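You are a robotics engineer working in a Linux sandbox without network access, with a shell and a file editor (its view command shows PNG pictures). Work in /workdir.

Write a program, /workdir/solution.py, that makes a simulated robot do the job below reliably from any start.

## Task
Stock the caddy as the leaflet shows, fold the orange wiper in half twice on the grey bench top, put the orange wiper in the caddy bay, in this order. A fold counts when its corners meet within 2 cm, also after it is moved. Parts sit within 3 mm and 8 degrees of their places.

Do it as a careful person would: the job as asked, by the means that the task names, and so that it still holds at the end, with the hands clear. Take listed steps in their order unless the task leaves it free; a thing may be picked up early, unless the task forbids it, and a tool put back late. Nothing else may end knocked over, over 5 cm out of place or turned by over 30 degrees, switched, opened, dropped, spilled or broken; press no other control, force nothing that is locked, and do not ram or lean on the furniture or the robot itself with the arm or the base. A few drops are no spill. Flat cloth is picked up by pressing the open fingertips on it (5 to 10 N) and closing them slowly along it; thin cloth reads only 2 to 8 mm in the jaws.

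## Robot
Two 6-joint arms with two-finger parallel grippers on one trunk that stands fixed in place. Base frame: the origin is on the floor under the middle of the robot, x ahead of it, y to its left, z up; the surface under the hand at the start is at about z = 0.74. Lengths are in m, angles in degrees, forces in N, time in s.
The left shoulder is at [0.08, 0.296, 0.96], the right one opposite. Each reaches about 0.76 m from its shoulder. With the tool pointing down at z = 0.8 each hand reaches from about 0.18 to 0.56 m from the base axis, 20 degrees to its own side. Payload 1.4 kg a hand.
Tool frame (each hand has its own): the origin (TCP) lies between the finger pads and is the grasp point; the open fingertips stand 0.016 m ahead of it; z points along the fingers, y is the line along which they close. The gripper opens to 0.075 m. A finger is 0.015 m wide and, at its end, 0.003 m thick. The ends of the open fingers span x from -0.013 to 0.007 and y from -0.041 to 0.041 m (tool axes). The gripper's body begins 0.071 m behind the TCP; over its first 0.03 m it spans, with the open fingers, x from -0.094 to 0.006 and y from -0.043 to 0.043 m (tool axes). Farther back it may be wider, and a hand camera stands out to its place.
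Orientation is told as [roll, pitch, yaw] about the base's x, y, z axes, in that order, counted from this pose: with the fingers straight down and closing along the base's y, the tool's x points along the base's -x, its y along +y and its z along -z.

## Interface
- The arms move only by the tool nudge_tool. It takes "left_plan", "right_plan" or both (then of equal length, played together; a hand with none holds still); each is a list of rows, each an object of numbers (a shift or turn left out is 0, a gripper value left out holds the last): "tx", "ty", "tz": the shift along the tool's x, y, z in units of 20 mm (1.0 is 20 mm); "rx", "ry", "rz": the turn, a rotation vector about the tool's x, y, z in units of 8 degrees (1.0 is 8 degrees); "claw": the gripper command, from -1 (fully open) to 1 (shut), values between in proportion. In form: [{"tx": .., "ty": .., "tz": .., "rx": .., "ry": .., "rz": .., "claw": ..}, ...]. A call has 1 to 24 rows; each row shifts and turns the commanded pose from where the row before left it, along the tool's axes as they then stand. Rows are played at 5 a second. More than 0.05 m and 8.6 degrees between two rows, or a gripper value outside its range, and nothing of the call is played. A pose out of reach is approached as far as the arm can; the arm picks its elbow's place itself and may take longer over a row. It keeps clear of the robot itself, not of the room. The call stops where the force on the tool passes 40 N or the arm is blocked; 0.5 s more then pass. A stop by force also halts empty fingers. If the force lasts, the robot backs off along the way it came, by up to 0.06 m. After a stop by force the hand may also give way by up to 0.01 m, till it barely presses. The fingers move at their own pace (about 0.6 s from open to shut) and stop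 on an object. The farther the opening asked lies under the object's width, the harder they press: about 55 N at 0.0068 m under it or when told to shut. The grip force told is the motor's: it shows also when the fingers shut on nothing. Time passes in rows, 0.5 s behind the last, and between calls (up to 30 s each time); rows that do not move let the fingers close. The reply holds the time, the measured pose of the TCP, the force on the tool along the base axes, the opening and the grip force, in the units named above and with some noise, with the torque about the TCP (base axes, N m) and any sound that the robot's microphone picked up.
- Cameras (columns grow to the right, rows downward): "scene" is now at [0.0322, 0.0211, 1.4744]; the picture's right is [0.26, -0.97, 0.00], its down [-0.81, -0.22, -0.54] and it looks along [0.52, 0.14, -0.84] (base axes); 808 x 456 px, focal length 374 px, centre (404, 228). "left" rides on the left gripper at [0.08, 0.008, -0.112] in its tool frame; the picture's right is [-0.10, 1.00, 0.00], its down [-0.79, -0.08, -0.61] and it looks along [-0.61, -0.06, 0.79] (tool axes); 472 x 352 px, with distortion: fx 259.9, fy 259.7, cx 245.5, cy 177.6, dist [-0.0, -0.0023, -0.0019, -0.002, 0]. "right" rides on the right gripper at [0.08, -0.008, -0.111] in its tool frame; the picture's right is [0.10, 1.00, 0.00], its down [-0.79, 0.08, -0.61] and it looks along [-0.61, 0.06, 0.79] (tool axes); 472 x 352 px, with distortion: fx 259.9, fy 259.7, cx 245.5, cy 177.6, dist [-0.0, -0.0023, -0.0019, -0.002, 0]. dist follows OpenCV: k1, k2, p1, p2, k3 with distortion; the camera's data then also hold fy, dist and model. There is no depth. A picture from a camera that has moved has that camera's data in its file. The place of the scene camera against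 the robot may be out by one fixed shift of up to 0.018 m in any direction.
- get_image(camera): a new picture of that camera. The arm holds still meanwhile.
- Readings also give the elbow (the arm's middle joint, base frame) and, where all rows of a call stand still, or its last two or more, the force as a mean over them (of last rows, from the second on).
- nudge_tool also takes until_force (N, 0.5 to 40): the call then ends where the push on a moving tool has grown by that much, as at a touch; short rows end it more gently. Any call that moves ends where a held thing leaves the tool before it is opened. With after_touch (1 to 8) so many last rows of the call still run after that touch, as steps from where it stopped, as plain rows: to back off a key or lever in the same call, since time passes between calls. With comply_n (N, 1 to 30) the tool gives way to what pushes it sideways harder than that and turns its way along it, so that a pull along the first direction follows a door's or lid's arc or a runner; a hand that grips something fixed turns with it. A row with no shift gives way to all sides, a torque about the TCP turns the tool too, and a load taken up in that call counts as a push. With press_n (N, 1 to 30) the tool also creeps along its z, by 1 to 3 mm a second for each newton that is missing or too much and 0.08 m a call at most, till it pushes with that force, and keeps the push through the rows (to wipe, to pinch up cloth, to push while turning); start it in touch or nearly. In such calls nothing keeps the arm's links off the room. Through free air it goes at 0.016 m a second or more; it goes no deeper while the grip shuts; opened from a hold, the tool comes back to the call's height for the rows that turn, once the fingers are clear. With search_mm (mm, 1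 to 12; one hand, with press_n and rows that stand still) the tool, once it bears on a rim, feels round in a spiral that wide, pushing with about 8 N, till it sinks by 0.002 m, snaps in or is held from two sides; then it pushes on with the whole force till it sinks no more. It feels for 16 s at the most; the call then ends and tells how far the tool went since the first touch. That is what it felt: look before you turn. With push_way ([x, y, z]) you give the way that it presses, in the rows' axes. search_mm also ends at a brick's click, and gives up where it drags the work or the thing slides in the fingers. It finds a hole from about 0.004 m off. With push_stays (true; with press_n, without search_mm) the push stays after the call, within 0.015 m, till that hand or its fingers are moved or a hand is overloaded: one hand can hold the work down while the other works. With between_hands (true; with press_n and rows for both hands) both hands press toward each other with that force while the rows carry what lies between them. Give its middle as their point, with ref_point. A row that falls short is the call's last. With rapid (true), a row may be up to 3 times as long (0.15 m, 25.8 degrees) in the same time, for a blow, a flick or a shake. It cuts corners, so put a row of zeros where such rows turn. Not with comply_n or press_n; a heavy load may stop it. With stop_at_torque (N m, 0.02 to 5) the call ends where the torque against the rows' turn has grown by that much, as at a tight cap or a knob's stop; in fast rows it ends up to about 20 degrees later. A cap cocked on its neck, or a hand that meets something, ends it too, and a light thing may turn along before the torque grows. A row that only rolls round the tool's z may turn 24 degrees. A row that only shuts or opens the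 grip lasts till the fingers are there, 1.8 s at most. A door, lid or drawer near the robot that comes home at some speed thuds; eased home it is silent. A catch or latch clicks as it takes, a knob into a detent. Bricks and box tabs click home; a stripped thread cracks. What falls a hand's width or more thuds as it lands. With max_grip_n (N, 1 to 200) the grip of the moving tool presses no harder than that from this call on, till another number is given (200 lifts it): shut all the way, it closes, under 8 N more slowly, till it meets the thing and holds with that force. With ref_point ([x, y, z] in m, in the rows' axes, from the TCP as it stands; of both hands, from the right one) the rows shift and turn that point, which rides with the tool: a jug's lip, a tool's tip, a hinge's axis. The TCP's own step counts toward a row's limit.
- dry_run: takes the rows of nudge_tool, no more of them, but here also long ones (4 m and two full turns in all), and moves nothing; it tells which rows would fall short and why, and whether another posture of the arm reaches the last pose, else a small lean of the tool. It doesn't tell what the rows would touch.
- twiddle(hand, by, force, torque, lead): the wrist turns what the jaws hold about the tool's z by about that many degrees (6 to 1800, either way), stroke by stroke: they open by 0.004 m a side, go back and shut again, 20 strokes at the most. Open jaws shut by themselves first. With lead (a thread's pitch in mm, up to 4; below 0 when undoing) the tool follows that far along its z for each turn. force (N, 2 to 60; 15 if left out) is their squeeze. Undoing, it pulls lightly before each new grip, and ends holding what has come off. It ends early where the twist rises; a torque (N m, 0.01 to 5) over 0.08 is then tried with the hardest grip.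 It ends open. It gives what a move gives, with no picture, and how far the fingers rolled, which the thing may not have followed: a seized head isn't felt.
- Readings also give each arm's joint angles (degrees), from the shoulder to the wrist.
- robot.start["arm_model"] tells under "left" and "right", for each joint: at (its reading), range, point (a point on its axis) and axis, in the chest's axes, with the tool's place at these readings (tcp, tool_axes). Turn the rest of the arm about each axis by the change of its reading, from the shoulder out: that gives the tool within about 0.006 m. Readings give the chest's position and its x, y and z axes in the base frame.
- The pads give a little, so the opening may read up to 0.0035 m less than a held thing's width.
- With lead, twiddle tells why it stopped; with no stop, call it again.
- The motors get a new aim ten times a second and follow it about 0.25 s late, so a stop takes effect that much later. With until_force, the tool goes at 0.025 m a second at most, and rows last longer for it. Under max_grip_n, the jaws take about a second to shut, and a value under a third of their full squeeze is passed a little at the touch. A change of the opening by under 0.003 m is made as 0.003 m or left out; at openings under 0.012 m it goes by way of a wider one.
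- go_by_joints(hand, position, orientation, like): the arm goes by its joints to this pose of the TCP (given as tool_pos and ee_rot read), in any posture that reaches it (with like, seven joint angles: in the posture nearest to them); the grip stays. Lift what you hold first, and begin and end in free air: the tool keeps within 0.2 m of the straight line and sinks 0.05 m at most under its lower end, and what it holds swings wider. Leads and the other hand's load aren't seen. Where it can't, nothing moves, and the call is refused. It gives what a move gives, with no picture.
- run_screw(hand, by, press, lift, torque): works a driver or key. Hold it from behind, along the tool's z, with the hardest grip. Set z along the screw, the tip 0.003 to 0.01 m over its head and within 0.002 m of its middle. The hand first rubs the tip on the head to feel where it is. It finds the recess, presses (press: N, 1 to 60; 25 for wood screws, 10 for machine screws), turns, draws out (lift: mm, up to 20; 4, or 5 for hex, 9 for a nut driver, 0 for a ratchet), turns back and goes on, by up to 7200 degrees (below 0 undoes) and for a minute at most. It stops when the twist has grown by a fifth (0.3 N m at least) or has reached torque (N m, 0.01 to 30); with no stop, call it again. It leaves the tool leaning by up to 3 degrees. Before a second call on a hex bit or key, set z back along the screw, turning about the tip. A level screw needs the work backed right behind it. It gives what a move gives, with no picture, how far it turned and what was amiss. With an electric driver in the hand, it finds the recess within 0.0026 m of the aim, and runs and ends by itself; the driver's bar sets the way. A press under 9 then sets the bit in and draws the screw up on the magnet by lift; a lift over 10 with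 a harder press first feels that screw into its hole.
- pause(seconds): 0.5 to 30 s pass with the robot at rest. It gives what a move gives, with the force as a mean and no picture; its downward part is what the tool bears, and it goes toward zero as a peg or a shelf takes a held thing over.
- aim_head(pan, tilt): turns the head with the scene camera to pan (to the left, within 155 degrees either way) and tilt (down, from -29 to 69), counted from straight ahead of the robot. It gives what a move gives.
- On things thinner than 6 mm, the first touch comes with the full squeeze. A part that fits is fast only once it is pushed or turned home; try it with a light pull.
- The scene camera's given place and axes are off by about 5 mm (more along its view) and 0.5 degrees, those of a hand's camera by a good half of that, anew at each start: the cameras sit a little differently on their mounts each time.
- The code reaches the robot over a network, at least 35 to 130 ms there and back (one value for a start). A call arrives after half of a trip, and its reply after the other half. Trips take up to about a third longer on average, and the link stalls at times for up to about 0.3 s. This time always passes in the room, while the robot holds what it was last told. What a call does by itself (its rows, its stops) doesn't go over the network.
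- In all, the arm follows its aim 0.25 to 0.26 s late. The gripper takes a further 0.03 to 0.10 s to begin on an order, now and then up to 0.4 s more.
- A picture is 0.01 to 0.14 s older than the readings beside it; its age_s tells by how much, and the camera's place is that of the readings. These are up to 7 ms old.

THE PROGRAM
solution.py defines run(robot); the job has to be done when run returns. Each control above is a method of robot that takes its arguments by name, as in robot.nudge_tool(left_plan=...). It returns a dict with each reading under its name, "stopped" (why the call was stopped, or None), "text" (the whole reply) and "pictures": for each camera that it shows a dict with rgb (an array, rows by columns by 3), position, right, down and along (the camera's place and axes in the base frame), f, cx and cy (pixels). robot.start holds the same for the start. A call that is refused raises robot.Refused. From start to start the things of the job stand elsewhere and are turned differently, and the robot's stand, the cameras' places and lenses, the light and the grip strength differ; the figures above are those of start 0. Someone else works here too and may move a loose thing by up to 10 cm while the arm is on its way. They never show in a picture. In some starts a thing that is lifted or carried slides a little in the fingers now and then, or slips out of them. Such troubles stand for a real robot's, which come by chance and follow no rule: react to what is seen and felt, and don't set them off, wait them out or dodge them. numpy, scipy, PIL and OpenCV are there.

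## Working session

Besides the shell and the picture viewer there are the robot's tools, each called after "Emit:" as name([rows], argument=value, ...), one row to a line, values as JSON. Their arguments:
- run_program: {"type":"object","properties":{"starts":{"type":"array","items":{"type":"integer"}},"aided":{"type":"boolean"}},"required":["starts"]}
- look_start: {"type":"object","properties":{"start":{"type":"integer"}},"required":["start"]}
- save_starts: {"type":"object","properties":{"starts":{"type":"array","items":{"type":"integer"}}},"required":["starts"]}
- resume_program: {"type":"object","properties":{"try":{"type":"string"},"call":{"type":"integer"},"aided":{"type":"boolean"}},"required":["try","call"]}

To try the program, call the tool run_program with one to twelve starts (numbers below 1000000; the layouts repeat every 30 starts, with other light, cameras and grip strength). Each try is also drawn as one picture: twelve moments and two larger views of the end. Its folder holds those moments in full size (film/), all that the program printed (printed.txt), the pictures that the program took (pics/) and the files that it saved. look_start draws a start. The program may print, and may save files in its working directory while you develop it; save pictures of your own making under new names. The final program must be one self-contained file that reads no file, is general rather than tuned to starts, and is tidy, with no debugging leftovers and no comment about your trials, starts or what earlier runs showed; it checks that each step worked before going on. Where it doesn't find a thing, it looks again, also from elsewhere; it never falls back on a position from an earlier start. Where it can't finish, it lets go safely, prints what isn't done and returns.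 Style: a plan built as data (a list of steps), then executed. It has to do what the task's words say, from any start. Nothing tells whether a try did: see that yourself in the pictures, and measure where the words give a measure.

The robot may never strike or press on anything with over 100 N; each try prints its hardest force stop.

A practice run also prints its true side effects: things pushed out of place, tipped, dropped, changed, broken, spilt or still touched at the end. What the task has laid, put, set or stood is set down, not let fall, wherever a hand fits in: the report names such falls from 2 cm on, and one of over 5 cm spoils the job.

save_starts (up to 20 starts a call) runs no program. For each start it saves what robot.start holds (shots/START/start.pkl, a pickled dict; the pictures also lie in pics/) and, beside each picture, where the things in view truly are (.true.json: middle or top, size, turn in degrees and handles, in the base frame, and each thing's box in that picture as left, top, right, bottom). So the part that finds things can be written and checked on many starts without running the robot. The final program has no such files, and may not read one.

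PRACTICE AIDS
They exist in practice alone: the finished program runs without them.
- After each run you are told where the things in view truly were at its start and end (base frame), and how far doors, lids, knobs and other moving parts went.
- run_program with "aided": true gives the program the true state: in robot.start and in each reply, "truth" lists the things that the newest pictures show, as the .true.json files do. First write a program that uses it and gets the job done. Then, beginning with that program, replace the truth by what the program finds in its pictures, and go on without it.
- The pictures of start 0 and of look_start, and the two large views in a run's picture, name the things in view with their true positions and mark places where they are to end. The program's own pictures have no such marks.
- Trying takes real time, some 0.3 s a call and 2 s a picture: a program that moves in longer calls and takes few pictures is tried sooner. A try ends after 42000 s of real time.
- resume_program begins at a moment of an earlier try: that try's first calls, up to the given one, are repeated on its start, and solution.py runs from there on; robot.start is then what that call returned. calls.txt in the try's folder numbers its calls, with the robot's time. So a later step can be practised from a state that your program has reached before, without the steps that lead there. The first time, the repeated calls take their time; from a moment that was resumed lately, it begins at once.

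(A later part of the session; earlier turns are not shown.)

Emit:
run_program(starts=[5,10,22,25,6,15], aided=true)

```text
start 5: the program ran to its end; ended at 584 s after 273 calls; force stops 0; side effects: none; picture: runs/084_start5/film.png
truly, at the start (base frame, m): oil bottle middle [0.484, 0.358, 0.784], turned 125.0 degrees; spirit bottle middle [0.522, 0.534, 0.778], turned -100.0 degrees; grease pot middle [0.558, 0.401, 0.764], turned -142.0 degrees; polish bottle middle [0.389, 0.493, 0.774], turned 100.0 degrees; swab tube middle [0.729, 0.411, 0.78], turned -170.0 degrees; brass brush middle [0.505, 0.45, 0.781], turned -93.0 degrees; go gauge middle [0.408, 0.442, 0.773], turned -98.0 degrees; loupe middle [0.614, 0.388, 0.761], turned 88.0 degrees; no-go gauge middle [0.298, 0.451, 0.773], turned -85.0 degrees; bristle brush middle [0.367, 0.337, 0.781], turned -95.0 degrees; orange wiper middle [0.541, -0.046, 0.763], its own corners [[0.544, -0.053, 0.743], [0.485, -0.125, 0.741], [0.559, -0.022, 0.741], [0.564, 0.069, 0.741]], 24% lying open; caddy bay top [0.398, 0.205, 0.744], turned -90.0 degrees; care caddy middle [0.448, 0.205, 0.752], turned -90.0 degrees
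truly, at the end (base frame, m): oil bottle middle [0.484, 0.358, 0.784], turned 125.0 degrees; spirit bottle middle [0.522, 0.534, 0.778], turned -100.0 degrees; grease pot middle [0.558, 0.401, 0.764], turned -142.0 degrees; polish bottle middle [0.389, 0.493, 0.774], turned 100.0 degrees; swab tube middle [0.729, 0.411, 0.78], turned -170.0 degrees; brass brush middle [0.505, 0.45, 0.781], turned -93.0 degrees; go gauge middle [0.408, 0.442, 0.773], turned -98.0 degrees; loupe middle [0.614, 0.388, 0.761], turned 88.0 degrees; no-go gauge middle [0.298, 0.451, 0.773], turned -85.0 degrees; bristle brush middle [0.367, 0.337, 0.781], turned -95.0 degrees; orange wiper middle [0.528, -0.172, 0.749], its own corners [[0.514, -0.248, 0.75], [0.382, -0.248, 0.741], [0.535, -0.256, 0.76], [0.542, -0.009, 0.748]], 37% lying open; grey bench top top [0.598, -0.01, 0.74], turned -90.0 degrees; caddy bay top [0.398, 0.205, 0.744], turned -90.0 degrees

start 10: the program ran to its end; ended at 215 s after 108 calls; force stops 0; side effects: none; picture: runs/084_start10/film.png
truly, at the start (base frame, m): oil bottle middle [0.657, 0.218, 0.784], turned -141.0 degrees; spirit bottle middle [0.432, 0.379, 0.778], turned 60.0 degrees; grease pot middle [0.621, 0.282, 0.764], turned 175.0 degrees; polish bottle middle [0.462, 0.266, 0.774], turned -141.0 degrees; brass brush middle [0.516, 0.292, 0.781], turned -58.0 degrees; go gauge middle [0.35, 0.187, 0.773], turned -100.0 degrees; loupe middle [0.541, 0.198, 0.761], turned 136.0 degrees; no-go gauge middle [0.447, 0.313, 0.773], turned -69.0 degrees; bristle brush middle [0.448, 0.192, 0.781], turned -62.0 degrees; orange wiper middle [0.545, -0.233, 0.762], its own corners [[0.55, -0.249, 0.741], [0.5,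 -0.331, 0.749], [0.569, -0.22, 0.741], [0.552, -0.126, 0.741]], 21% lying open; grey bench top top [0.648, -0.16, 0.74], turned -90.0 degrees; caddy bay top [0.448, 0.055, 0.744], turned -90.0 degrees; care caddy middle [0.498, 0.055, 0.752], turned -90.0 degrees
truly, at the end (base frame, m): oil bottle middle [0.657, 0.218, 0.784], turned -141.0 degrees; spirit bottle middle [0.432, 0.379, 0.778], turned 60.0 degrees; grease pot middle [0.621, 0.282, 0.764], turned 175.0 degrees; polish bottle middle [0.462, 0.266, 0.774], turned -141.0 degrees; swab tube middle [0.716, 0.376, 0.78], turned 49.0 degrees; brass brush middle [0.516, 0.292, 0.781], turned -58.0 degrees; go gauge middle [0.35, 0.187, 0.773], turned -100.0 degrees; loupe middle [0.541, 0.198, 0.761], turned 136.0 degrees; no-go gauge middle [0.447, 0.313, 0.773], turned -69.0 degrees; bristle brush middle [0.448, 0.192, 0.781], turned -62.0 degrees; orange wiper middle [0.495, -0.205, 0.745], its own corners [[0.617, -0.338, 0.741], [0.633, -0.058, 0.742], [0.347, -0.063, 0.741], [0.359, -0.35, 0.741]], 88% lying open; grey bench top top [0.648, -0.16, 0.74], turned -90.0 degrees; caddy bay top [0.448, 0.055, 0.744], turned -90.0 degrees

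start 22: the program ran to its end; ended at 278 s after 140 calls; force stops 0; side effects: none; picture: runs/084_start22/film.png
truly, at the start (base frame, m): oil bottle middle [0.51, 0.236, 0.784], turned -8.0 degrees; spirit bottle middle [0.483, 0.383, 0.778], turned -88.0 degrees; grease pot middle [0.6, 0.145, 0.764], turned -93.0 degrees; polish bottle middle [0.619, 0.246, 0.774], turned 14.0 degrees; swab tube middle [0.284, 0.372, 0.78], turned 147.0 degrees; brass brush middle [0.437, 0.232, 0.781], turned -111.0 degrees; go gauge middle [0.317, 0.189, 0.773], turned -103.0 degrees; loupe middle [0.303, 0.226, 0.761], turned 92.0 degrees; no-go gauge middle [0.312, 0.273, 0.773], turned -71.0 degrees; bristle brush middle [0.441, 0.19, 0.781], turned -72.0 degrees; orange wiper middle [0.458, -0.279, 0.765], its own corners [[0.468, -0.284, 0.741], [0.403, -0.355, 0.741], [0.501, -0.26, 0.76], [0.473, -0.17, 0.741]], 19% lying open; grey bench top top [0.548, -0.16, 0.74], turned -90.0 degrees; caddy bay top [0.348, 0.055, 0.744], turned -90.0 degrees; care caddy middle [0.398, 0.055, 0.752], turned -90.0 degrees
truly, at the end (base frame, m): oil bottle middle [0.51, 0.236, 0.784], turned -8.0 degrees; spirit bottle middle [0.483, 0.383, 0.778], turned -88.0 degrees; grease pot middle [0.6, 0.145, 0.764], turned -93.0 degrees; polish bottle middle [0.619, 0.246, 0.774], turned 14.0 degrees; swab tube middle [0.284, 0.372, 0.78], turned 147.0 degrees; brass brush middle [0.437, 0.232, 0.781], turned -111.0 degrees; go gauge middle [0.317, 0.189, 0.773], turned -103.0 degrees; loupe middle [0.303, 0.226, 0.761], turned 92.0 degrees; no-go gauge middle [0.312, 0.273, 0.773], turned -71.0 degrees; bristle brush middle [0.441, 0.19, 0.781], turned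 -72.0 degrees; orange wiper middle [0.393, -0.225, 0.743], its own corners [[0.539, -0.078, 0.741], [0.279, -0.115, 0.744], [0.272, -0.327, 0.741], [0.533, -0.369, 0.746]], 91% lying open; grey bench top top [0.548, -0.16, 0.74], turned -90.0 degrees; caddy bay top [0.348, 0.055, 0.744], turned -90.0 degrees

start 25: the program ran to its end; ended at 529 s after 223 calls; force stops 0; side effects: none; picture: runs/084_start25/film.png
truly, at the start (base frame, m): oil bottle middle [0.507, 0.265, 0.784], turned -85.0 degrees; spirit bottle middle [0.41, 0.229, 0.778], turned -69.0 degrees; grease pot middle [0.462, 0.385, 0.764], turned 4.0 degrees; polish bottle middle [0.58, 0.252, 0.774], turned -128.0 degrees; swab tube middle [0.555, 0.142, 0.78], turned 46.0 degrees; brass brush middle [0.453, 0.217, 0.781], turned -90.0 degrees; go gauge middle [0.301, 0.254, 0.773], turned -85.0 degrees; loupe middle [0.197, 0.29, 0.761], turned 62.0 degrees; no-go gauge middle [0.254, 0.328, 0.773], turned -67.0 degrees; bristle brush middle [0.225, 0.215, 0.781], turned -93.0 degrees; orange wiper middle [0.373, -0.197, 0.763], its own corners [[0.375, -0.222, 0.741], [0.304, -0.263, 0.741], [0.411, -0.177, 0.748], [0.425, -0.092, 0.741]], 23% lying open; grey bench top top [0.498, -0.16, 0.74], turned -90.0 degrees; caddy bay top [0.298, 0.055, 0.744], turned -90.0 degrees; care caddy middle [0.348, 0.055, 0.752], turned -90.0 degrees; leaflet middle [0.707, -0.02, 0.873], turned -88.0 degrees
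truly, at the end (base frame, m): oil bottle middle [0.507, 0.265, 0.784], turned -85.0 degrees; spirit bottle middle [0.41, 0.229, 0.778], turned -69.0 degrees; grease pot middle [0.462, 0.385, 0.764], turned 4.0 degrees; polish bottle middle [0.58, 0.252, 0.774], turned -128.0 degrees; swab tube middle [0.555, 0.142, 0.78], turned 46.0 degrees; brass brush middle [0.453, 0.217, 0.781], turned -90.0 degrees; go gauge middle [0.301, 0.254, 0.773], turned -85.0 degrees; loupe middle [0.197, 0.29, 0.761], turned 62.0 degrees; no-go gauge middle [0.254, 0.328, 0.773], turned -67.0 degrees; bristle brush middle [0.225, 0.215, 0.781], turned -93.0 degrees; orange wiper middle [0.489, -0.286, 0.751], its own corners [[0.495, -0.361, 0.749], [0.495, -0.107, 0.753], [0.485, -0.373, 0.742], [0.344, -0.393, 0.753]], 34% lying open; grey bench top top [0.498, -0.16, 0.74], turned -90.0 degrees; caddy bay top [0.298, 0.055, 0.744], turned -90.0 degrees

start 6: the program ran to its end; ended at 700 s after 314 calls; force stops 0; side effects: none; picture: runs/084_start6/film.png
truly, at the start (base frame, m): oil bottle middle [0.556, 0.306, 0.784], turned 54.0 degrees; spirit bottle middle [0.795, 0.426, 0.778], turned -130.0 degrees; grease pot middle [0.399, 0.462, 0.764], turned -112.0 degrees; polish bottle middle [0.328, 0.315, 0.774], turned -159.0 degrees; swab tube middle [0.443, 0.383, 0.78], turned 158.0 degrees; brass brush middle [0.502, 0.376, 0.781], turned -59.0 degrees; go gauge middle [0.495, 0.333, 0.773], turned -95.0 degrees; loupe middle [0.649, 0.418, 0.761], turned 76.0 degrees; no-go gauge middle [0.351, 0.364, 0.773], turned -58.0 degrees; bristle brush middle [0.405, 0.322, 0.781], turned -78.0 degrees; orange wiper middle [0.6, -0.101, 0.763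], its own corners [[0.59, -0.102, 0.742], [0.541, -0.19, 0.746], [0.63, -0.075, 0.759], [0.63, 0.018, 0.744]], 25% lying open; caddy bay top [0.448, 0.155, 0.744], turned -90.0 degrees; care caddy middle [0.498, 0.155, 0.752], turned -90.0 degrees
truly, at the end (base frame, m): oil bottle middle [0.556, 0.306, 0.784], turned 54.0 degrees; spirit bottle middle [0.795, 0.426, 0.778], turned -130.0 degrees; grease pot middle [0.399, 0.462, 0.764], turned -112.0 degrees; polish bottle middle [0.328, 0.315, 0.774], turned -159.0 degrees; swab tube middle [0.443, 0.383, 0.78], turned 158.0 degrees; brass brush middle [0.502, 0.376, 0.781], turned -59.0 degrees; go gauge middle [0.495, 0.333, 0.773], turned -95.0 degrees; loupe middle [0.649, 0.418, 0.761], turned 76.0 degrees; no-go gauge middle [0.351, 0.364, 0.773], turned -58.0 degrees; bristle brush middle [0.405, 0.322, 0.781], turned -78.0 degrees; orange wiper middle [0.519, -0.198, 0.747], its own corners [[0.575, -0.38, 0.745], [0.399, -0.197, 0.747], [0.563, -0.012, 0.741], [0.432, -0.182, 0.743]], 49% lying open; grey bench top top [0.648, -0.06, 0.74], turned -90.0 degrees; caddy bay top [0.448, 0.155, 0.744], turned -90.0 degrees

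start 15: the program ran to its end; ended at 428 s after 196 calls; force stops 0; side effects: none; picture: runs/084_start15/film.png
truly, at the start (base frame, m): oil bottle middle [0.523, 0.217, 0.784], turned 109.0 degrees; spirit bottle middle [0.594, 0.31, 0.778], turned -38.0 degrees; grease pot middle [0.623, 0.209, 0.764], turned -127.0 degrees; polish bottle middle [0.395, 0.28, 0.774], turned 78.0 degrees; swab tube middle [0.46, 0.299, 0.78], turned -11.0 degrees; brass brush middle [0.523, 0.279, 0.781], turned -75.0 degrees; go gauge middle [0.341, 0.217, 0.773], turned -99.0 degrees; loupe middle [0.345, 0.321, 0.761], turned -153.0 degrees; no-go gauge middle [0.343, 0.267, 0.773], turned -120.0 degrees; bristle brush middle [0.425, 0.228, 0.781], turned -87.0 degrees; orange wiper middle [0.539, -0.325, 0.765], its own corners [[0.526, -0.315, 0.741], [0.492, -0.413, 0.741], [0.579, -0.31, 0.741], [0.567, -0.213, 0.748]], 19% lying open; grey bench top top [0.598, -0.16, 0.74], turned -90.0 degrees; caddy bay top [0.398, 0.055, 0.744], turned -90.0 degrees; care caddy middle [0.448, 0.055, 0.752], turned -90.0 degrees
truly, at the end (base frame, m): oil bottle middle [0.523, 0.217, 0.784], turned 109.0 degrees; spirit bottle middle [0.594, 0.31, 0.778], turned -38.0 degrees; grease pot middle [0.623, 0.209, 0.764], turned -127.0 degrees; polish bottle middle [0.395, 0.28, 0.774], turned 78.0 degrees; swab tube middle [0.46, 0.299, 0.78], turned -11.0 degrees; brass brush middle [0.523, 0.279, 0.781], turned -75.0 degrees; go gauge middle [0.341, 0.217, 0.773], turned -99.0 degrees; loupe middle [0.345, 0.321, 0.761], turned -153.0 degrees; no-go gauge middle [0.343, 0.267, 0.773], turned -120.0 degrees; bristle brush middle [0.425, 0.228,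 0.781], turned -87.0 degrees; orange wiper middle [0.414, -0.231, 0.746], its own corners [[0.509, -0.383, 0.741], [0.56, -0.102, 0.741], [0.275, -0.079, 0.741], [0.281, -0.346, 0.741]], 83% lying open; grey bench top top [0.598, -0.16, 0.74], turned -90.0 degrees; caddy bay top [0.398, 0.055, 0.744], turned -90.0 degrees
```

```bash
cd /workdir/dev; cat S.sh; ./S.sh 1 "TROUB|hem cost|drawn 0|closed \[0|closer|Error|cal " 10 0.5
```

```text
#!/bin/bash
# S.sh N pattern [cols] [scale]: short logs of the last N runs, and one montage of their survey pictures
cd /workdir/dev; RS=$(ls ../runs | tail -$1)
for R in $RS; do echo "== $R"; grep "$2\|Error\|TROUBLE\|Trouble" ../runs/$R/log.txt | sed 's/np.float64//g; s/array//g; s/\[\([0-9]*\)s c\([0-9]*\) t[0-9.]*\]/\2/' | cut -c1-${C:-170}; done
python3 sv.py ${3:-9} ${4:-0.55} $RS
== 084_start6
311 TROUBLE the fingers did not catch the wiper
```

View /workdir/view/v.png

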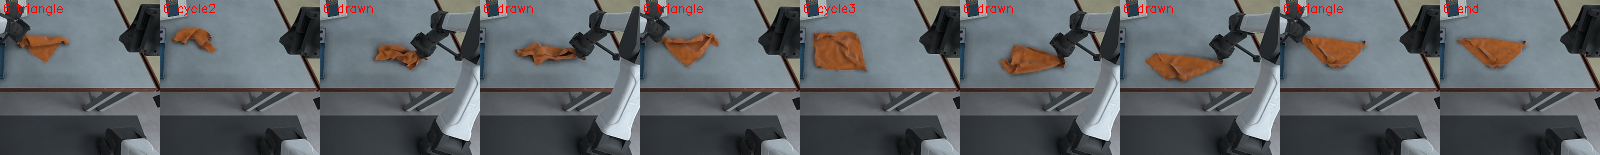

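```bash
cd /workdir/dev; sed -i 's/grep "\$2\\|Error\\|TROUBLE\\|Trouble"/grep -E "$2|Error|TROUBLE|Trouble"/' S.sh; for R in $(ls ../runs | tail -6); do echo == $R; grep -E "TROUB|hem cost|# drawn|closed \[0|closer|Error|# cycle. 0|misfit" ../runs/$R/log.txt | sed 's/np.float64//g; s/array//g; s/\[\([0-9]*\)s c\([0-9]*\) t[0-9.]*\]//; s/closer \(.\)[a-z]* \[[^]]*\]/\1/; s/\(hem cost [0-9.inf]*\).*/\1/; s/\(# drawn 0\....\).*/\1/; s/True//; s/ \+/ /g' | tr '\n' ';' | cut -c1-1500; echo; done; sed -i 's/ims=ims\[-cols:\]/ims=ims[:cols]/; s/130:440,370:690/130:400,370:690/' sv.py; python3 sv.py 11 0.55 $(ls ../runs | tail -6)
```

```text
== 084_start10
 # cycle0 0.0191; hem cost 9.9; r [-13. 2.] ; closed [0.0053]; # drawn 0.201; r [ 4. 11.] ; closed [0.002]; # drawn 0.355; l [-3. 3.] ; closed [0.0022]; r [-5. 5.] ; closed [0.0022]; # cycle1 0.0692; hem cost 2.1; l [ 0. -2.] ; r [-5. 5.] ; closed [0.002, 0.004]; # cycle2 0.0784; misfit [0.3011 0.2553 0.2845 0.2715] 0.0243 -0.0083 0.0011; hem cost 2.4; TROUBLE the hands cannot take the wiper where it lies; # cycle3 0.0784; misfit [0.3011 0.2553 0.2844 0.2713] 0.0242 -0.0085 0.0012; hem cost 2.4; TROUBLE the wiper is not where it was;

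== 084_start15
 # cycle0 0.0202; hem cost 8.9; r [-7. 9.] ; closed [0.0033]; # drawn 0.170; r [-6. -0.] ; closed [0.007]; # drawn 0.187; TROUBLE the hands cannot take the wiper where it lies; # cycle1 0.0211; hem cost 107.7; r [-6. 9.] ; closed [0.0015]; # drawn 0.333; r [0. 9.] ; closed [0.0024]; # drawn 0.344; l [ 9. -5.] ; closed [0.0037]; r [-2. 5.] ; closed [0.002]; # cycle2 0.0639; hem cost 5.2; l [ 3. -3.] ; r [ 4. 15.] ; closed [0.0022, 0.0022]; # cycle3 0.0734; hem cost 3.6; r [-4. 12.] ; closed [0.0]; TROUBLE the fingers did not catch the wiper;

== 084_start22
 # cycle0 0.0173; hem cost 9.5; r [5. 2.] ; closed [0.0053]; # drawn 0.196; r [ 9. 15.] ; closed [0.0019]; # drawn 0.355; l [ 4. -2.] ; closed [0.0091]; r [5. 4.] ; closed [0.008]; # cycle1 0.0659; hem cost 3.3; l [ 4. -2.] ; r [14. 5.] ; closed [0.0023, 0.0023]; # cycle2 0.0816; misfit [0.2739 0.2981 0.301 0.2699] 0.0096 -0.0095 0.0216; hem cost 1.4; l [2. 2.] ; r [ 6. -1.] ; closed [0.0023, 0.0019]; # cycle3 0.08; misfit [0.2569 0.2971 0.2977 0.2867] 0.0079 -0.0202 0.0152; hem cost 3.4; r [3. 3.] ; closed [0.0004]; TROUBLE the fingers did not catch the wiper;

== 084_start25
 # cycle0 0.0203; hem cost 9.4; r [ 2. -0.] ; closed [0.0051]; # drawn 0.191; r [-2. 0.] ; closed [0.0032]; # drawn 0.207; TROUBLE the hands cannot take the wiper where it lies; # cycle1 0.0248; hem cost 6.5; r [-6. -1.] ; closed [0.0035]; # drawn 0.201; r [ 4. 18.] ; closed [0.0024]; # drawn 0.285; l [-1. -9.] ; closed [0.0024]; r [2. 2.] ; closed [0.0019]; # cycle2 0.0484; hem cost 10.6; r [ 1. -4.] ; closed [0.003]; # drawn 0.327; r [-3. 11.] ; closed [0.0014]; # drawn 0.331; l [-8. 28.] ; closed [0.0027]; TROUBLE a move was cut short (stopped in row 17 (left hand): the arm was blocked; the commanded pose is now the measured one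); # cycle3 0.0468; hem cost 3.1; r [1. 4.] ; closed [0.0016]; # drawn 0.338; r [-11. 14.] ; closed [0.0005]; # drawn 0.380; l [0. 1.] ; closed [0.0019]; r [2. 1.] ; closed [0.0054];

== 084_start5
 # cycle0 0.0213; hem cost 11.7; r [2. 2.] ; closed [0.0059]; # drawn 0.190; r [-2. 12.] ; closed [0.0042]; # drawn 0.273; l [-1. -2.] ; closed [0.0084]; r [-0. 7.] ; closed [0.0]; TROUBLE the fingers did not catch the wiper; # cycle1 0.042; hem cost 4.6; r [1. 5.] ; closed [0.0028]; # drawn 0.322; r [10. 11.] ; closed [0.0018]; # drawn 0.307; l [-11. -8.] ; closed [0.0046]; r [1. 3.] ; closed [0.0024]; # cycle2 0.0597; hem cost 5.6; l [ 6. -0.] ; r [12. 4.] ; closed [0.0021, 0.0021]; # cycle3 0.0778; misfit [0.2801 0.2943 0.2705 0.2683] 0.012 -0.0077 0.0278; hem cost 2.7; r [3. 5.] ; closed [0.0018]; # drawn 0.331; r [3. 4.] ; closed [0.0018]; # drawn 0.361; l [-3. 11.] ; closed [0.0028]; r [2. 2.] ; closed [0.0032];

== 084_start6
 # cycle0 0.0228; hem cost 10.1; r [-5. 8.] ; closed [0.0078]; # drawn 0.218; r [-11. 23.] ; closed [0.0029]; # drawn 0.281; l [ 1. -4.] ; closed [0.0024]; r [-1. 11.] ; closed [0.0298]; # cycle1 0.0268; hem cost 5.3; r [ 2. 11.] ; closed [0.0043]; # drawn 0.245; r [-2. 7.] ; closed [0.0029]; # drawn 0.296; l [ -6. -11.] ; closed [0.0039]; r [0. 4.] ; closed [0.0022]; # cycle2 0.0212; hem cost 10.3; r [-4. 7.] ; closed [0.0046]; # drawn 0.227; r [ 0. 14.] ; closed [0.0037]; # drawn 0.321; l [4. 3.] ; closed [0.005]; r [-3. 10.] ; closed [0.0021]; # cycle3 0.0594; hem cost 5.8; r [ 9. 19.] ; closed [0.0022]; # drawn 0.296; r [ 3. 14.] ; closed [0.0016]; # drawn 0.372; l [3. 3.] ; closed [0.0029]; r [-0. 5.] ; closed [0.0]; TROUBLE the fingers did not catch the wiper;
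```

View /workdir/view/v.png

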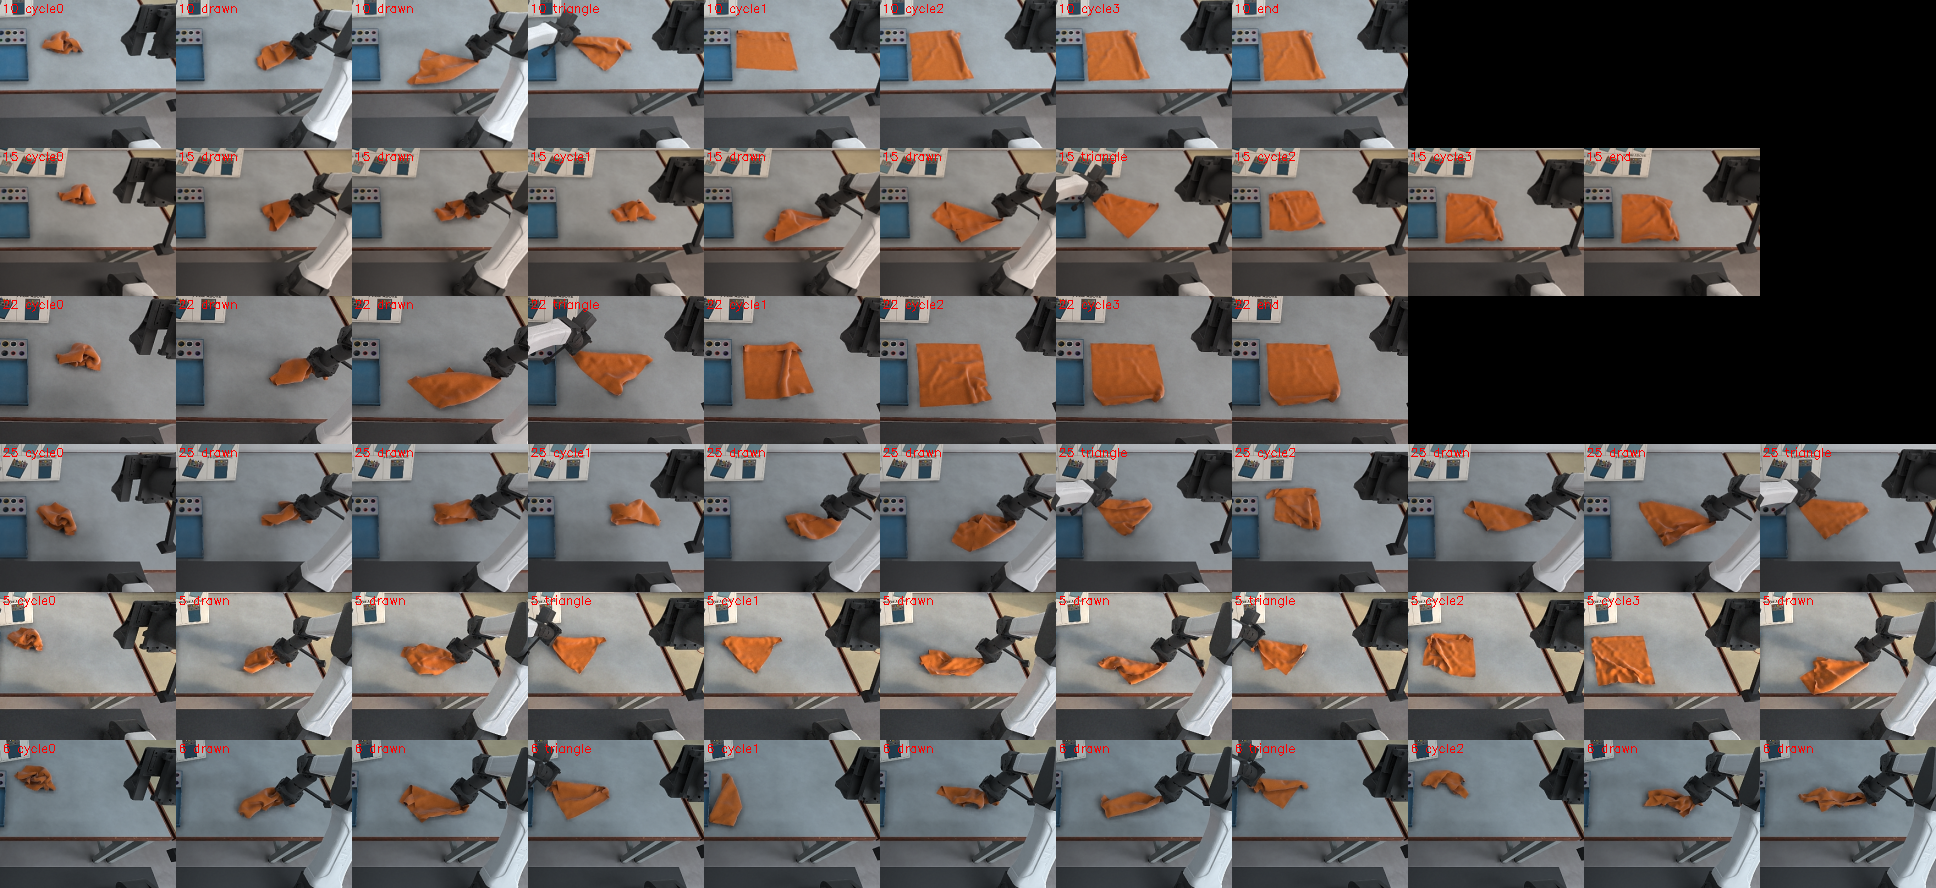

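```bash
cd /workdir/dev; cat crop.py; for s in 10 22 15; do python3 - <<EOF
import glob,pickle,re
R='084_start$s'
calls={int(m.group(1)):m.group(2) for m in re.finditer(r' c(\d+) t[\d.]+\] # (\w+)',open(f'../runs/{R}/log.txt').read())}
print(R,' '.join(f.split('/v')[-1][:5].replace('_','')+(':'+calls.get(c,'') if 'scene' in f else '') for f in sorted(glob.glob(f'../runs/{R}/v*.pkl')) for c in [pickle.load(open(f,'rb'))['calls']]))
EOF
done
```

```text
from lib import *
import sys,glob
run=sys.argv[1]; ims=[]; S=float(sys.argv[3]) if len(sys.argv)>3 else 2; cols=int(sys.argv[4]) if len(sys.argv)>4 else 4
for n in sys.argv[2].split(','):
    v=load_view(glob.glob(f'../runs/{run}/v{int(n):03d}_*.pkl')[0]); im=v.rgb[::-1,::-1] if v.cam!='scene' else v.rgb
    im=im[110:290,120:340] if v.cam!='scene' else cv2.resize(im[150:420,330:660],(220,180),interpolation=cv2.INTER_AREA)
    im=cv2.resize(np.ascontiguousarray(im),None,fx=S,fy=S,interpolation=cv2.INTER_CUBIC); im=np.clip(im*1.25,0,255).astype(np.uint8)[...,::-1].copy(); cv2.putText(im,n,(2,14),0,0.5,(0,255,0)); ims.append(im)
while len(ims)%cols: ims.append(ims[0]*0)
cv2.imwrite('../view/v.png',np.vstack([np.hstack(ims[i:i+cols]) for i in range(0,len(ims),cols)]))
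084_start10 000s:cycle0 001r 002r 003r 004s: 005s:drawn 006r 007r 008r 009s: 010s:drawn 011l 012l 013l 014s: 015s:triangle 016r 017r 018r 019s: 020s:cycle1 021l 022r 023l 024r 025l 026r 027s: 028l 029r 030l 031r 032s:cycle2 033s:cycle3 034r 035s:end
084_start22 000s:cycle0 001r 002r 003r 004s: 005s:drawn 006r 007r 008r 009s: 010s:drawn 011l 012l 013l 014s: 015s:triangle 016r 017r 018r 019s: 020s:cycle1 021l 022r 023l 024r 025l 026r 027s: 028l 029r 030l 031r 032s:cycle2 033l 034r 035l 036r 037l 038r 039s: 040l 041r 042l 043r 044s:cycle3 045r 046r 047r 048s:end
084_start15 000s: 001l 002l 003l 004l 005l 006l 007l 008l 009l 010l 011l 012r 013r 014r 015r 016r 017r 018r 019r 020r 021r 022r 023s:cycle0 024r 025r 026r 027s: 028s:drawn 029r 030r 031r 032s: 033s:drawn 034s:cycle1 035r 036r 037r 038s: 039s:drawn 040r 041r 042r 043s: 044s:drawn 045l 046l 047l 048s: 049s:triangle 050r 051r 052r 053s: 054s:cycle2 055l 056r 057l 058r 059l 060r 061s: 062l 063r 064l 065r 066s:cycle3 067r 068r 069r 070s:end
```

```bash
cd /workdir/dev; cat > mm.py <<'EOF'
import sys,glob,pickle,numpy as np,cv2
# mm.py cols scale RUN:n,n,n RUN:n,n : whole hand pictures (upright) / scene crops
cols=int(sys.argv[1]); S=float(sys.argv[2]); ims=[]
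for a in sys.argv[3:]:
    R,ns=a.split(':')
    for n in ns.split(','):
        d=pickle.load(open(glob.glob(f'../runs/{R}/v{int(n):03d}_*.pkl')[0],'rb')); im=d['view']['rgb']
        if d['cam']=='scene':
            x0,y0=(390,170); im=cv2.resize(im[y0:y0+200,x0:x0+250],(300,240),interpolation=cv2.INTER_CUBIC)
        else: im=im[::-1,::-1][70:310,80:380]
        im=cv2.resize(np.ascontiguousarray(im),None,fx=S,fy=S,interpolation=cv2.INTER_CUBIC); im=np.clip(im*1.2,0,255).astype(np.uint8)[...,::-1].copy(); cv2.putText(im,R[9:]+':'+n+d['cam'][0],(2,14),0,0.5,(0,255,0)); ims.append(im)
while len(ims)%cols: ims.append(ims[0]*0)
cv2.imwrite('../view/v.png',np.vstack([np.hstack(ims[i:i+cols]) for i in range(0,len(ims),cols)]))
EOF
python3 mm.py 6 1 084_start10:1,2,3,4,19,20,24,26,27,29,31,32 084_start22:1,2,3,20,29,32,36,38,41,43,42,44
```

```text
(no output)
```

View /workdir/view/v.png

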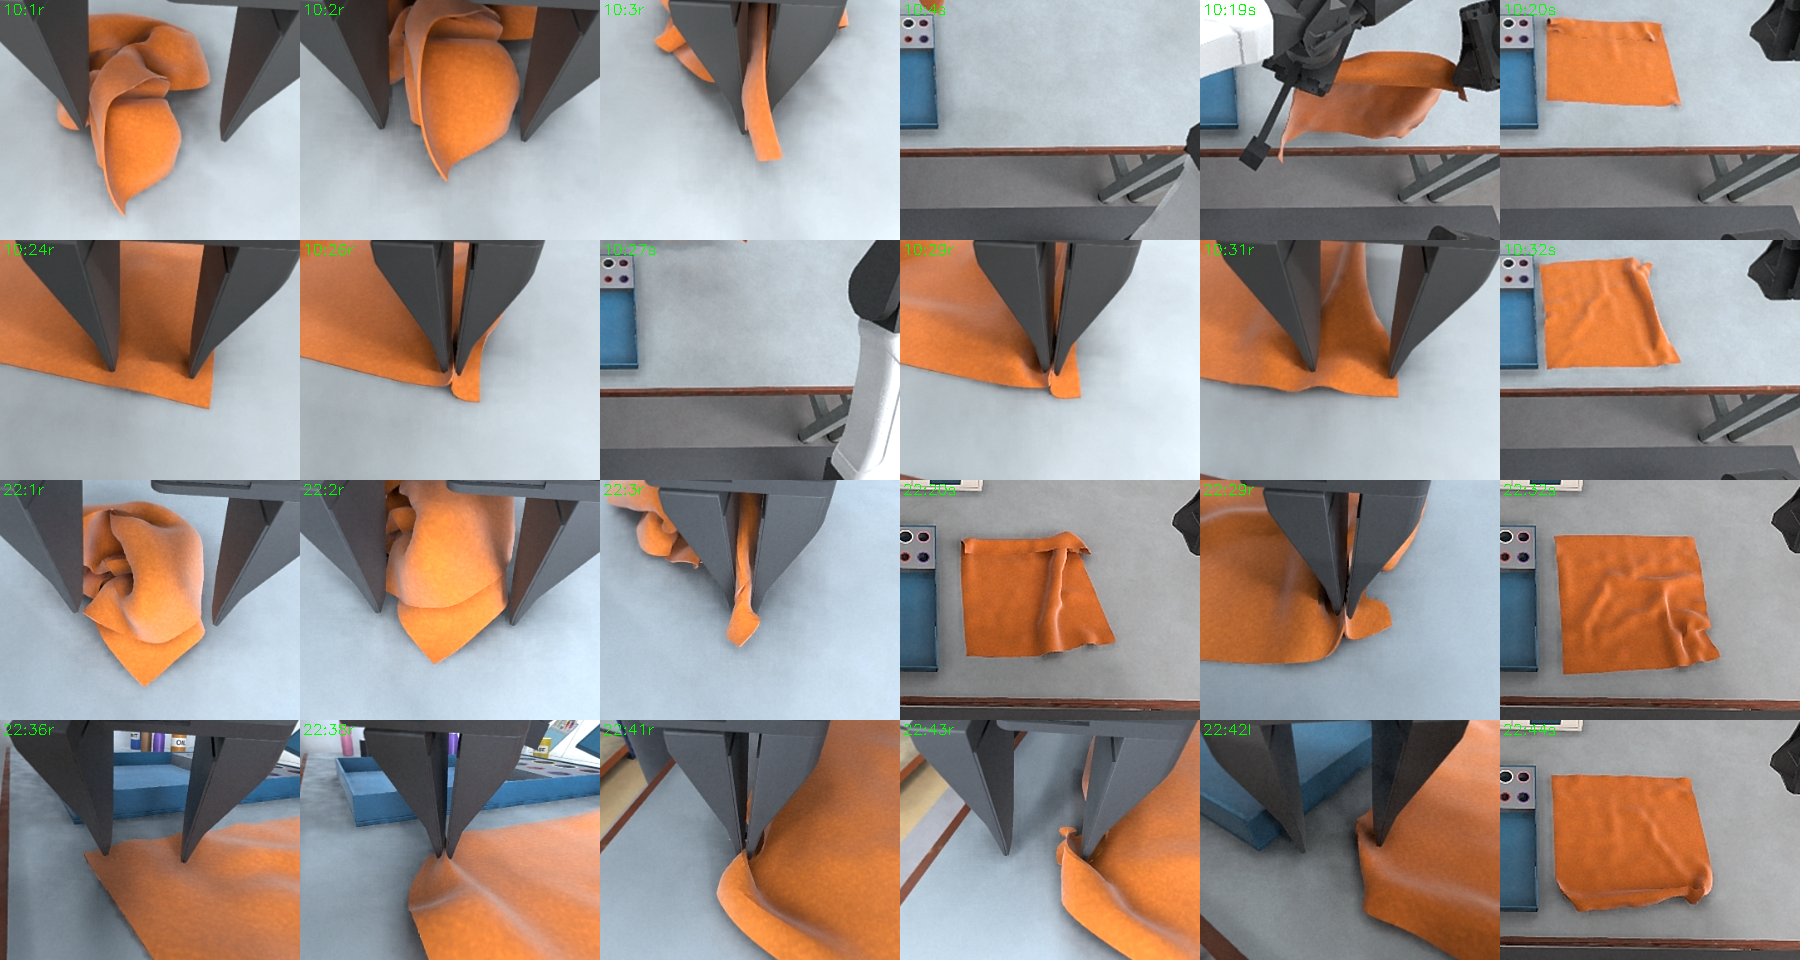

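```bash
cd /workdir/dev; grep -n -B3 -A1 "blocked" ../runs/084_start25/moves.txt | cut -c1-260 | head -12; grep -B6 "cut short" ../runs/084_start25/log.txt | cut -c1-200; grep -B3 "0.0298" ../runs/084_start6/log.txt | cut -c1-200;  grep -n -B3 -A1 "open 0.0298" ../runs/084_start6/moves.txt | cut -c1-260 | head -7; grep -h " cal " ../runs/084_start{5,6,15}/log.txt | cut -c1-330
```

```text
108-c148 t360.7 right at [ 0.4733 -0.4145  0.7726] off [ 1.2  0.5 -1.3] [ 0.1   0.06  0.26 -0.71  0.02  0.22] F [-2.5  0.1  0.6] open 0.0014 {} None []
109-c149 t361.9 right at [ 0.4739 -0.4147  0.7749] off [ 0.6 -0.1 -0.8] [ 0.06  0.36 -0.45  0.23  0.17  0.32] F [ 0.   -0.34 -0.37] open 0.0405 {} None []
110-c150 t366.1 right at [ 0.2789 -0.2912  1.1438] off [-1.2 -1.3  3.9] [-0.46 -0.24 -0.55  0.15 -0.22 -0.05] F [-0.1 -1.2 -1.4] open 0.0405 {} None []
111:c152 t371.1 right at [ 0.3088 -0.2268  0.8239] off [-0.8  1.8 16.4] [-0.36 -4.23  0.62  1.51 -1.27 -0.1 ] F [0.5 1.3 0.1] open 0.0405 {} stopped in row 17 (left hand): the arm was blocked; the commanded pose is now the measured one ['the right forearm lean
112-c153 t372.3 left at [ 0.462  -0.1042  0.7822] off [1.7 1.  4.8] [-0.3  -0.61  0.09  0.26 -0.39 -0.06] F [ 0.92 -0.95 -0.5 ] open 0.0397 {} None ['stops so far: 1']
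[844s c147 t355.9] track right 7 0.0
[856s c149 t361.9] track right 9 0.0
[865s c151 t366.1] # triangle
[865s c151 t366.1] wiper triangle [[0.28, -0.217, 0.741], [0.422, -0.452, 0.741], [0.302, -0.274, 0.745], [0.499, -0.116, 0.772]] 0.51 0.777 sides [0.243 0.275 0.215 0.254]
[865s c151 t366.1] chosen 2.9 [(35, 0, array([ 0.3041, -0.2328]))]
[865s c151 t366.1] track right 9 381.8
[875s c152 t371.1] TROUBLE a move was cut short (stopped in row 17 (left hand): the arm was blocked; the commanded pose is now the measured one)
[426s c99 t227.7] track right 9 20.6
[441s c101 t232.7] closer right [ 0.382  -0.1066] [-1. 11.] True
[453s c104 t236.2] touch {'right': (array([-1.6,  0.1,  1.3]), array([-2.1, -0.6, -0.4]))}
[467s c109 t240.4] closed [0.0298]
63-c104 t236.2 right at [ 0.4059 -0.1127  0.7593] off [-1.4 -0.2  1.3] [ 0.01 -0.28  0.22  0.22 -0.15 -0.04] F [-2.1 -0.6 -0.4] open 0.0399 {} None ['right hand out of reach, approached as far as the arm can: row 2 (row 2: the arm would meet the other arm; sho
64-c106 t237.6 right at [ 0.4053 -0.113   0.7586] off [-9.8 16.8 -0.6] [ 2.46  0.19 -0.13  0.28 -0.18  2.46] F [-1.2  0.4  0.6] open 0.0369 {} None ['right hand out of reach, approached as far as the arm can: row 1 (row 1: the arm would meet the other arm; sho
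65-c107 t239.0 right at [ 0.4054 -0.113   0.7579] off [-9.9 17.3 -1.3] [ 2.54  0.19  0.02  0.02 -0.18  2.42] F [ 0.1 -0.1 -0.1] open 0.0339 {} None ['right hand out of reach, approached as far as the arm can: row 1 (row 1: the arm would meet the other arm; sho
66:c108 t240.4 right at [ 0.4055 -0.1128  0.7578] off [-9.7 17.3 -1.3] [ 2.5   0.23 -0.05  0.06 -0.28  2.25] F [-0.3 -0.5  0.3] open 0.0298 {} None ['right hand out of reach, approached as far as the arm can: row 1 (row 1: the arm would meet the other arm; sho
67:c110 t241.5 right at [ 0.4052 -0.1138  0.7779] off [-0.2 -1.3 -5. ] [-0.11  0.94 -0.37  0.03  0.11 -0.01] F [-0.2 -0.7 -0.9] open 0.0298 {} None []
68-c112 t249.5 left at [ 0.348  -0.0164  1.087 ] off [ 0.4 -1.7 -2. ] [ 0.14  1.08 -1.25  0.93  0.07  0.02] F [ 0.07 -0.54  0.  ] open 0.0022 {} None []
69:c112 t249.5 right at [ 0.3401 -0.199   1.0893] off [-2.6 -2.6  0.5] [-0.34 -0.99  0.75 -0.13 -0.19 -0.39] F [0.12 0.49 0.52] open 0.0298 {} None []
[88s c50 t101.0] cal 0.6 [0.4458 0.205 ] 0.17 {'left': [-0.3, 0.2, -0.0, 1.2, -0.9, 2.1, 1.0, 2.1, -1.4, 0.0, -1.0, -1.3, 0.8, -3.3, -0.1, 0.1, 0.0], 'right': [-0.5, 0.3, 0.1, -0.7, -3.2, -0.4, -2.7, -5.6, 0.3, -0.1, -0.8, 0.1, 4.3, 4.0, -0.1, 0.1, -0.0]}
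[88s c50 t101.9] cal 0.74 [0.4975 0.1565] -0.01 {'left': [0.3, 0.0, 0.1, 0.5, 1.5, 1.5, -0.0, -1.3, -2.7, -0.3, -1.0, 0.8, -0.6, 6.5, -0.2, 0.1, 0.1], 'right': [0.2, 0.4, -0.1, 0.5, 1.3, 0.7, -1.1, 2.2, -0.7, -0.1, -0.9, 0.9, -1.5, 2.1, -0.2, 0.0, 0.0]}
[95s c51 t108.7] cal 0.69 [0.448  0.0549] 0.08 {'left': [0.2, 0.3, 0.3, 1.6, 2.1, 2.8, 5.0, -3.0, -0.3, -0.1, -0.9, -0.6, 0.7, 5.8, -0.0, -0.3, -0.3], 'right': [-0.0, 0.1, 0.0, 1.7, -0.4, 1.0, 5.9, -1.6, -0.8, -0.1, -0.7, -1.5, 0.8, 1.9, -0.1, -0.1, -0.1]}
```

```bash
cd /workdir/dev; sed -n 111p ../runs/084_start25/moves.txt | cut -c200-600; grep -h "track" ../runs/084_*/log.txt | awk '$NF>60' | cut -c1-80 | head -30
```

```text
ded pose is now the measured one ['the right forearm leant on something, up to 13 N', 'stops so far: 1', 'stopped in row 17 (left hand): the arm was blocked; the commanded pose is now the measured one']
[865s c151 t366.1] track right 9 381.8
```

```bash
cd /workdir/dev; cat > t_f.py <<'EOF'
from rooms import *
room=room_of(25)
for p,l in (([0.3088,-0.2268,0.8239],0),([0.3088,-0.2268,0.8075],0),([0.3088,-0.2268,0.758],0)):
    pose=tool_pose(p,35,l); m,r=balls_at('right',pose); d=room.distance(m)-r; k=d.argmin(); print(joints_at('right',pose).round(),arm_points('right',joints_at('right',pose)).round(3).tolist(),d.min().round(3),m[k],r[k])
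l=balls_at('left',tool_pose([0.462,-0.104,0.78],-50,35)); print(balls_apart(balls_at('right',tool_pose([0.3088,-0.2268,0.8239],35,0)),l))
EOF
python3 t_f.py; python3 - <<'EOF'
import cv2,glob
print(sorted(glob.glob('/workdir/runs/084_start25/film/*'))); 
EOF
sed -n 140,156p ../runs/084_start25/calls.txt | cut -c1-160
```

```text
[ 19.  17. 123.  40.  90. -16.] [[0.079, -0.293, 0.96], [0.152, -0.268, 1.212], [0.345, -0.202, 1.064], [0.345, -0.202, 0.99]] 0.06 [ 0.2446 -0.2815  0.9409] 0.019
[ 19.  19. 124.  37.  90. -16.] [[0.079, -0.293, 0.96], [0.161, -0.265, 1.209], [0.345, -0.202, 1.048], [0.345, -0.202, 0.974]] 0.06 [ 0.2446 -0.2815  0.9245] 0.019
[ 19.  28. 127.  25.  90. -16.] [[0.079, -0.293, 0.96], [0.194, -0.254, 1.194], [0.345, -0.202, 0.999], [0.345, -0.202, 0.925]] 0.06 [ 0.2446 -0.2815  0.875 ] 0.019
0.03595860727858511
['/workdir/runs/084_start25/film/00_0s.png', '/workdir/runs/084_start25/film/01_33s.png', '/workdir/runs/084_start25/film/02_72s.png', '/workdir/runs/084_start25/film/03_105s.png', '/workdir/runs/084_start25/film/04_149s.png', '/workdir/runs/084_start25/film/05_198s.png', '/workdir/runs/084_start25/film/06_276s.png', '/workdir/runs/084_start25/film/07_356s.png', '/workdir/runs/084_start25/film/08_410s.png', '/workdir/runs/084_start25/film/09_447s.png', '/workdir/runs/084_start25/film/10_513s.png', '/workdir/runs/084_start25/film/11_529s.png']
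140 330.7 s nudge_tool
141 332.3 s nudge_tool
142 332.3 s get_image
143 348.7 s nudge_tool
144 348.8 s get_image
145 349.9 s nudge_tool
146 355.9 s nudge_tool
147 356.0 s get_image
148 360.7 s nudge_tool
149 361.9 s nudge_tool
150 366.1 s nudge_tool
151 366.1 s get_image
152 371.1 s nudge_tool
153 372.3 s nudge_tool
154 378.1 s nudge_tool
155 378.2 s get_image
156 384.0 s nudge_tool
```

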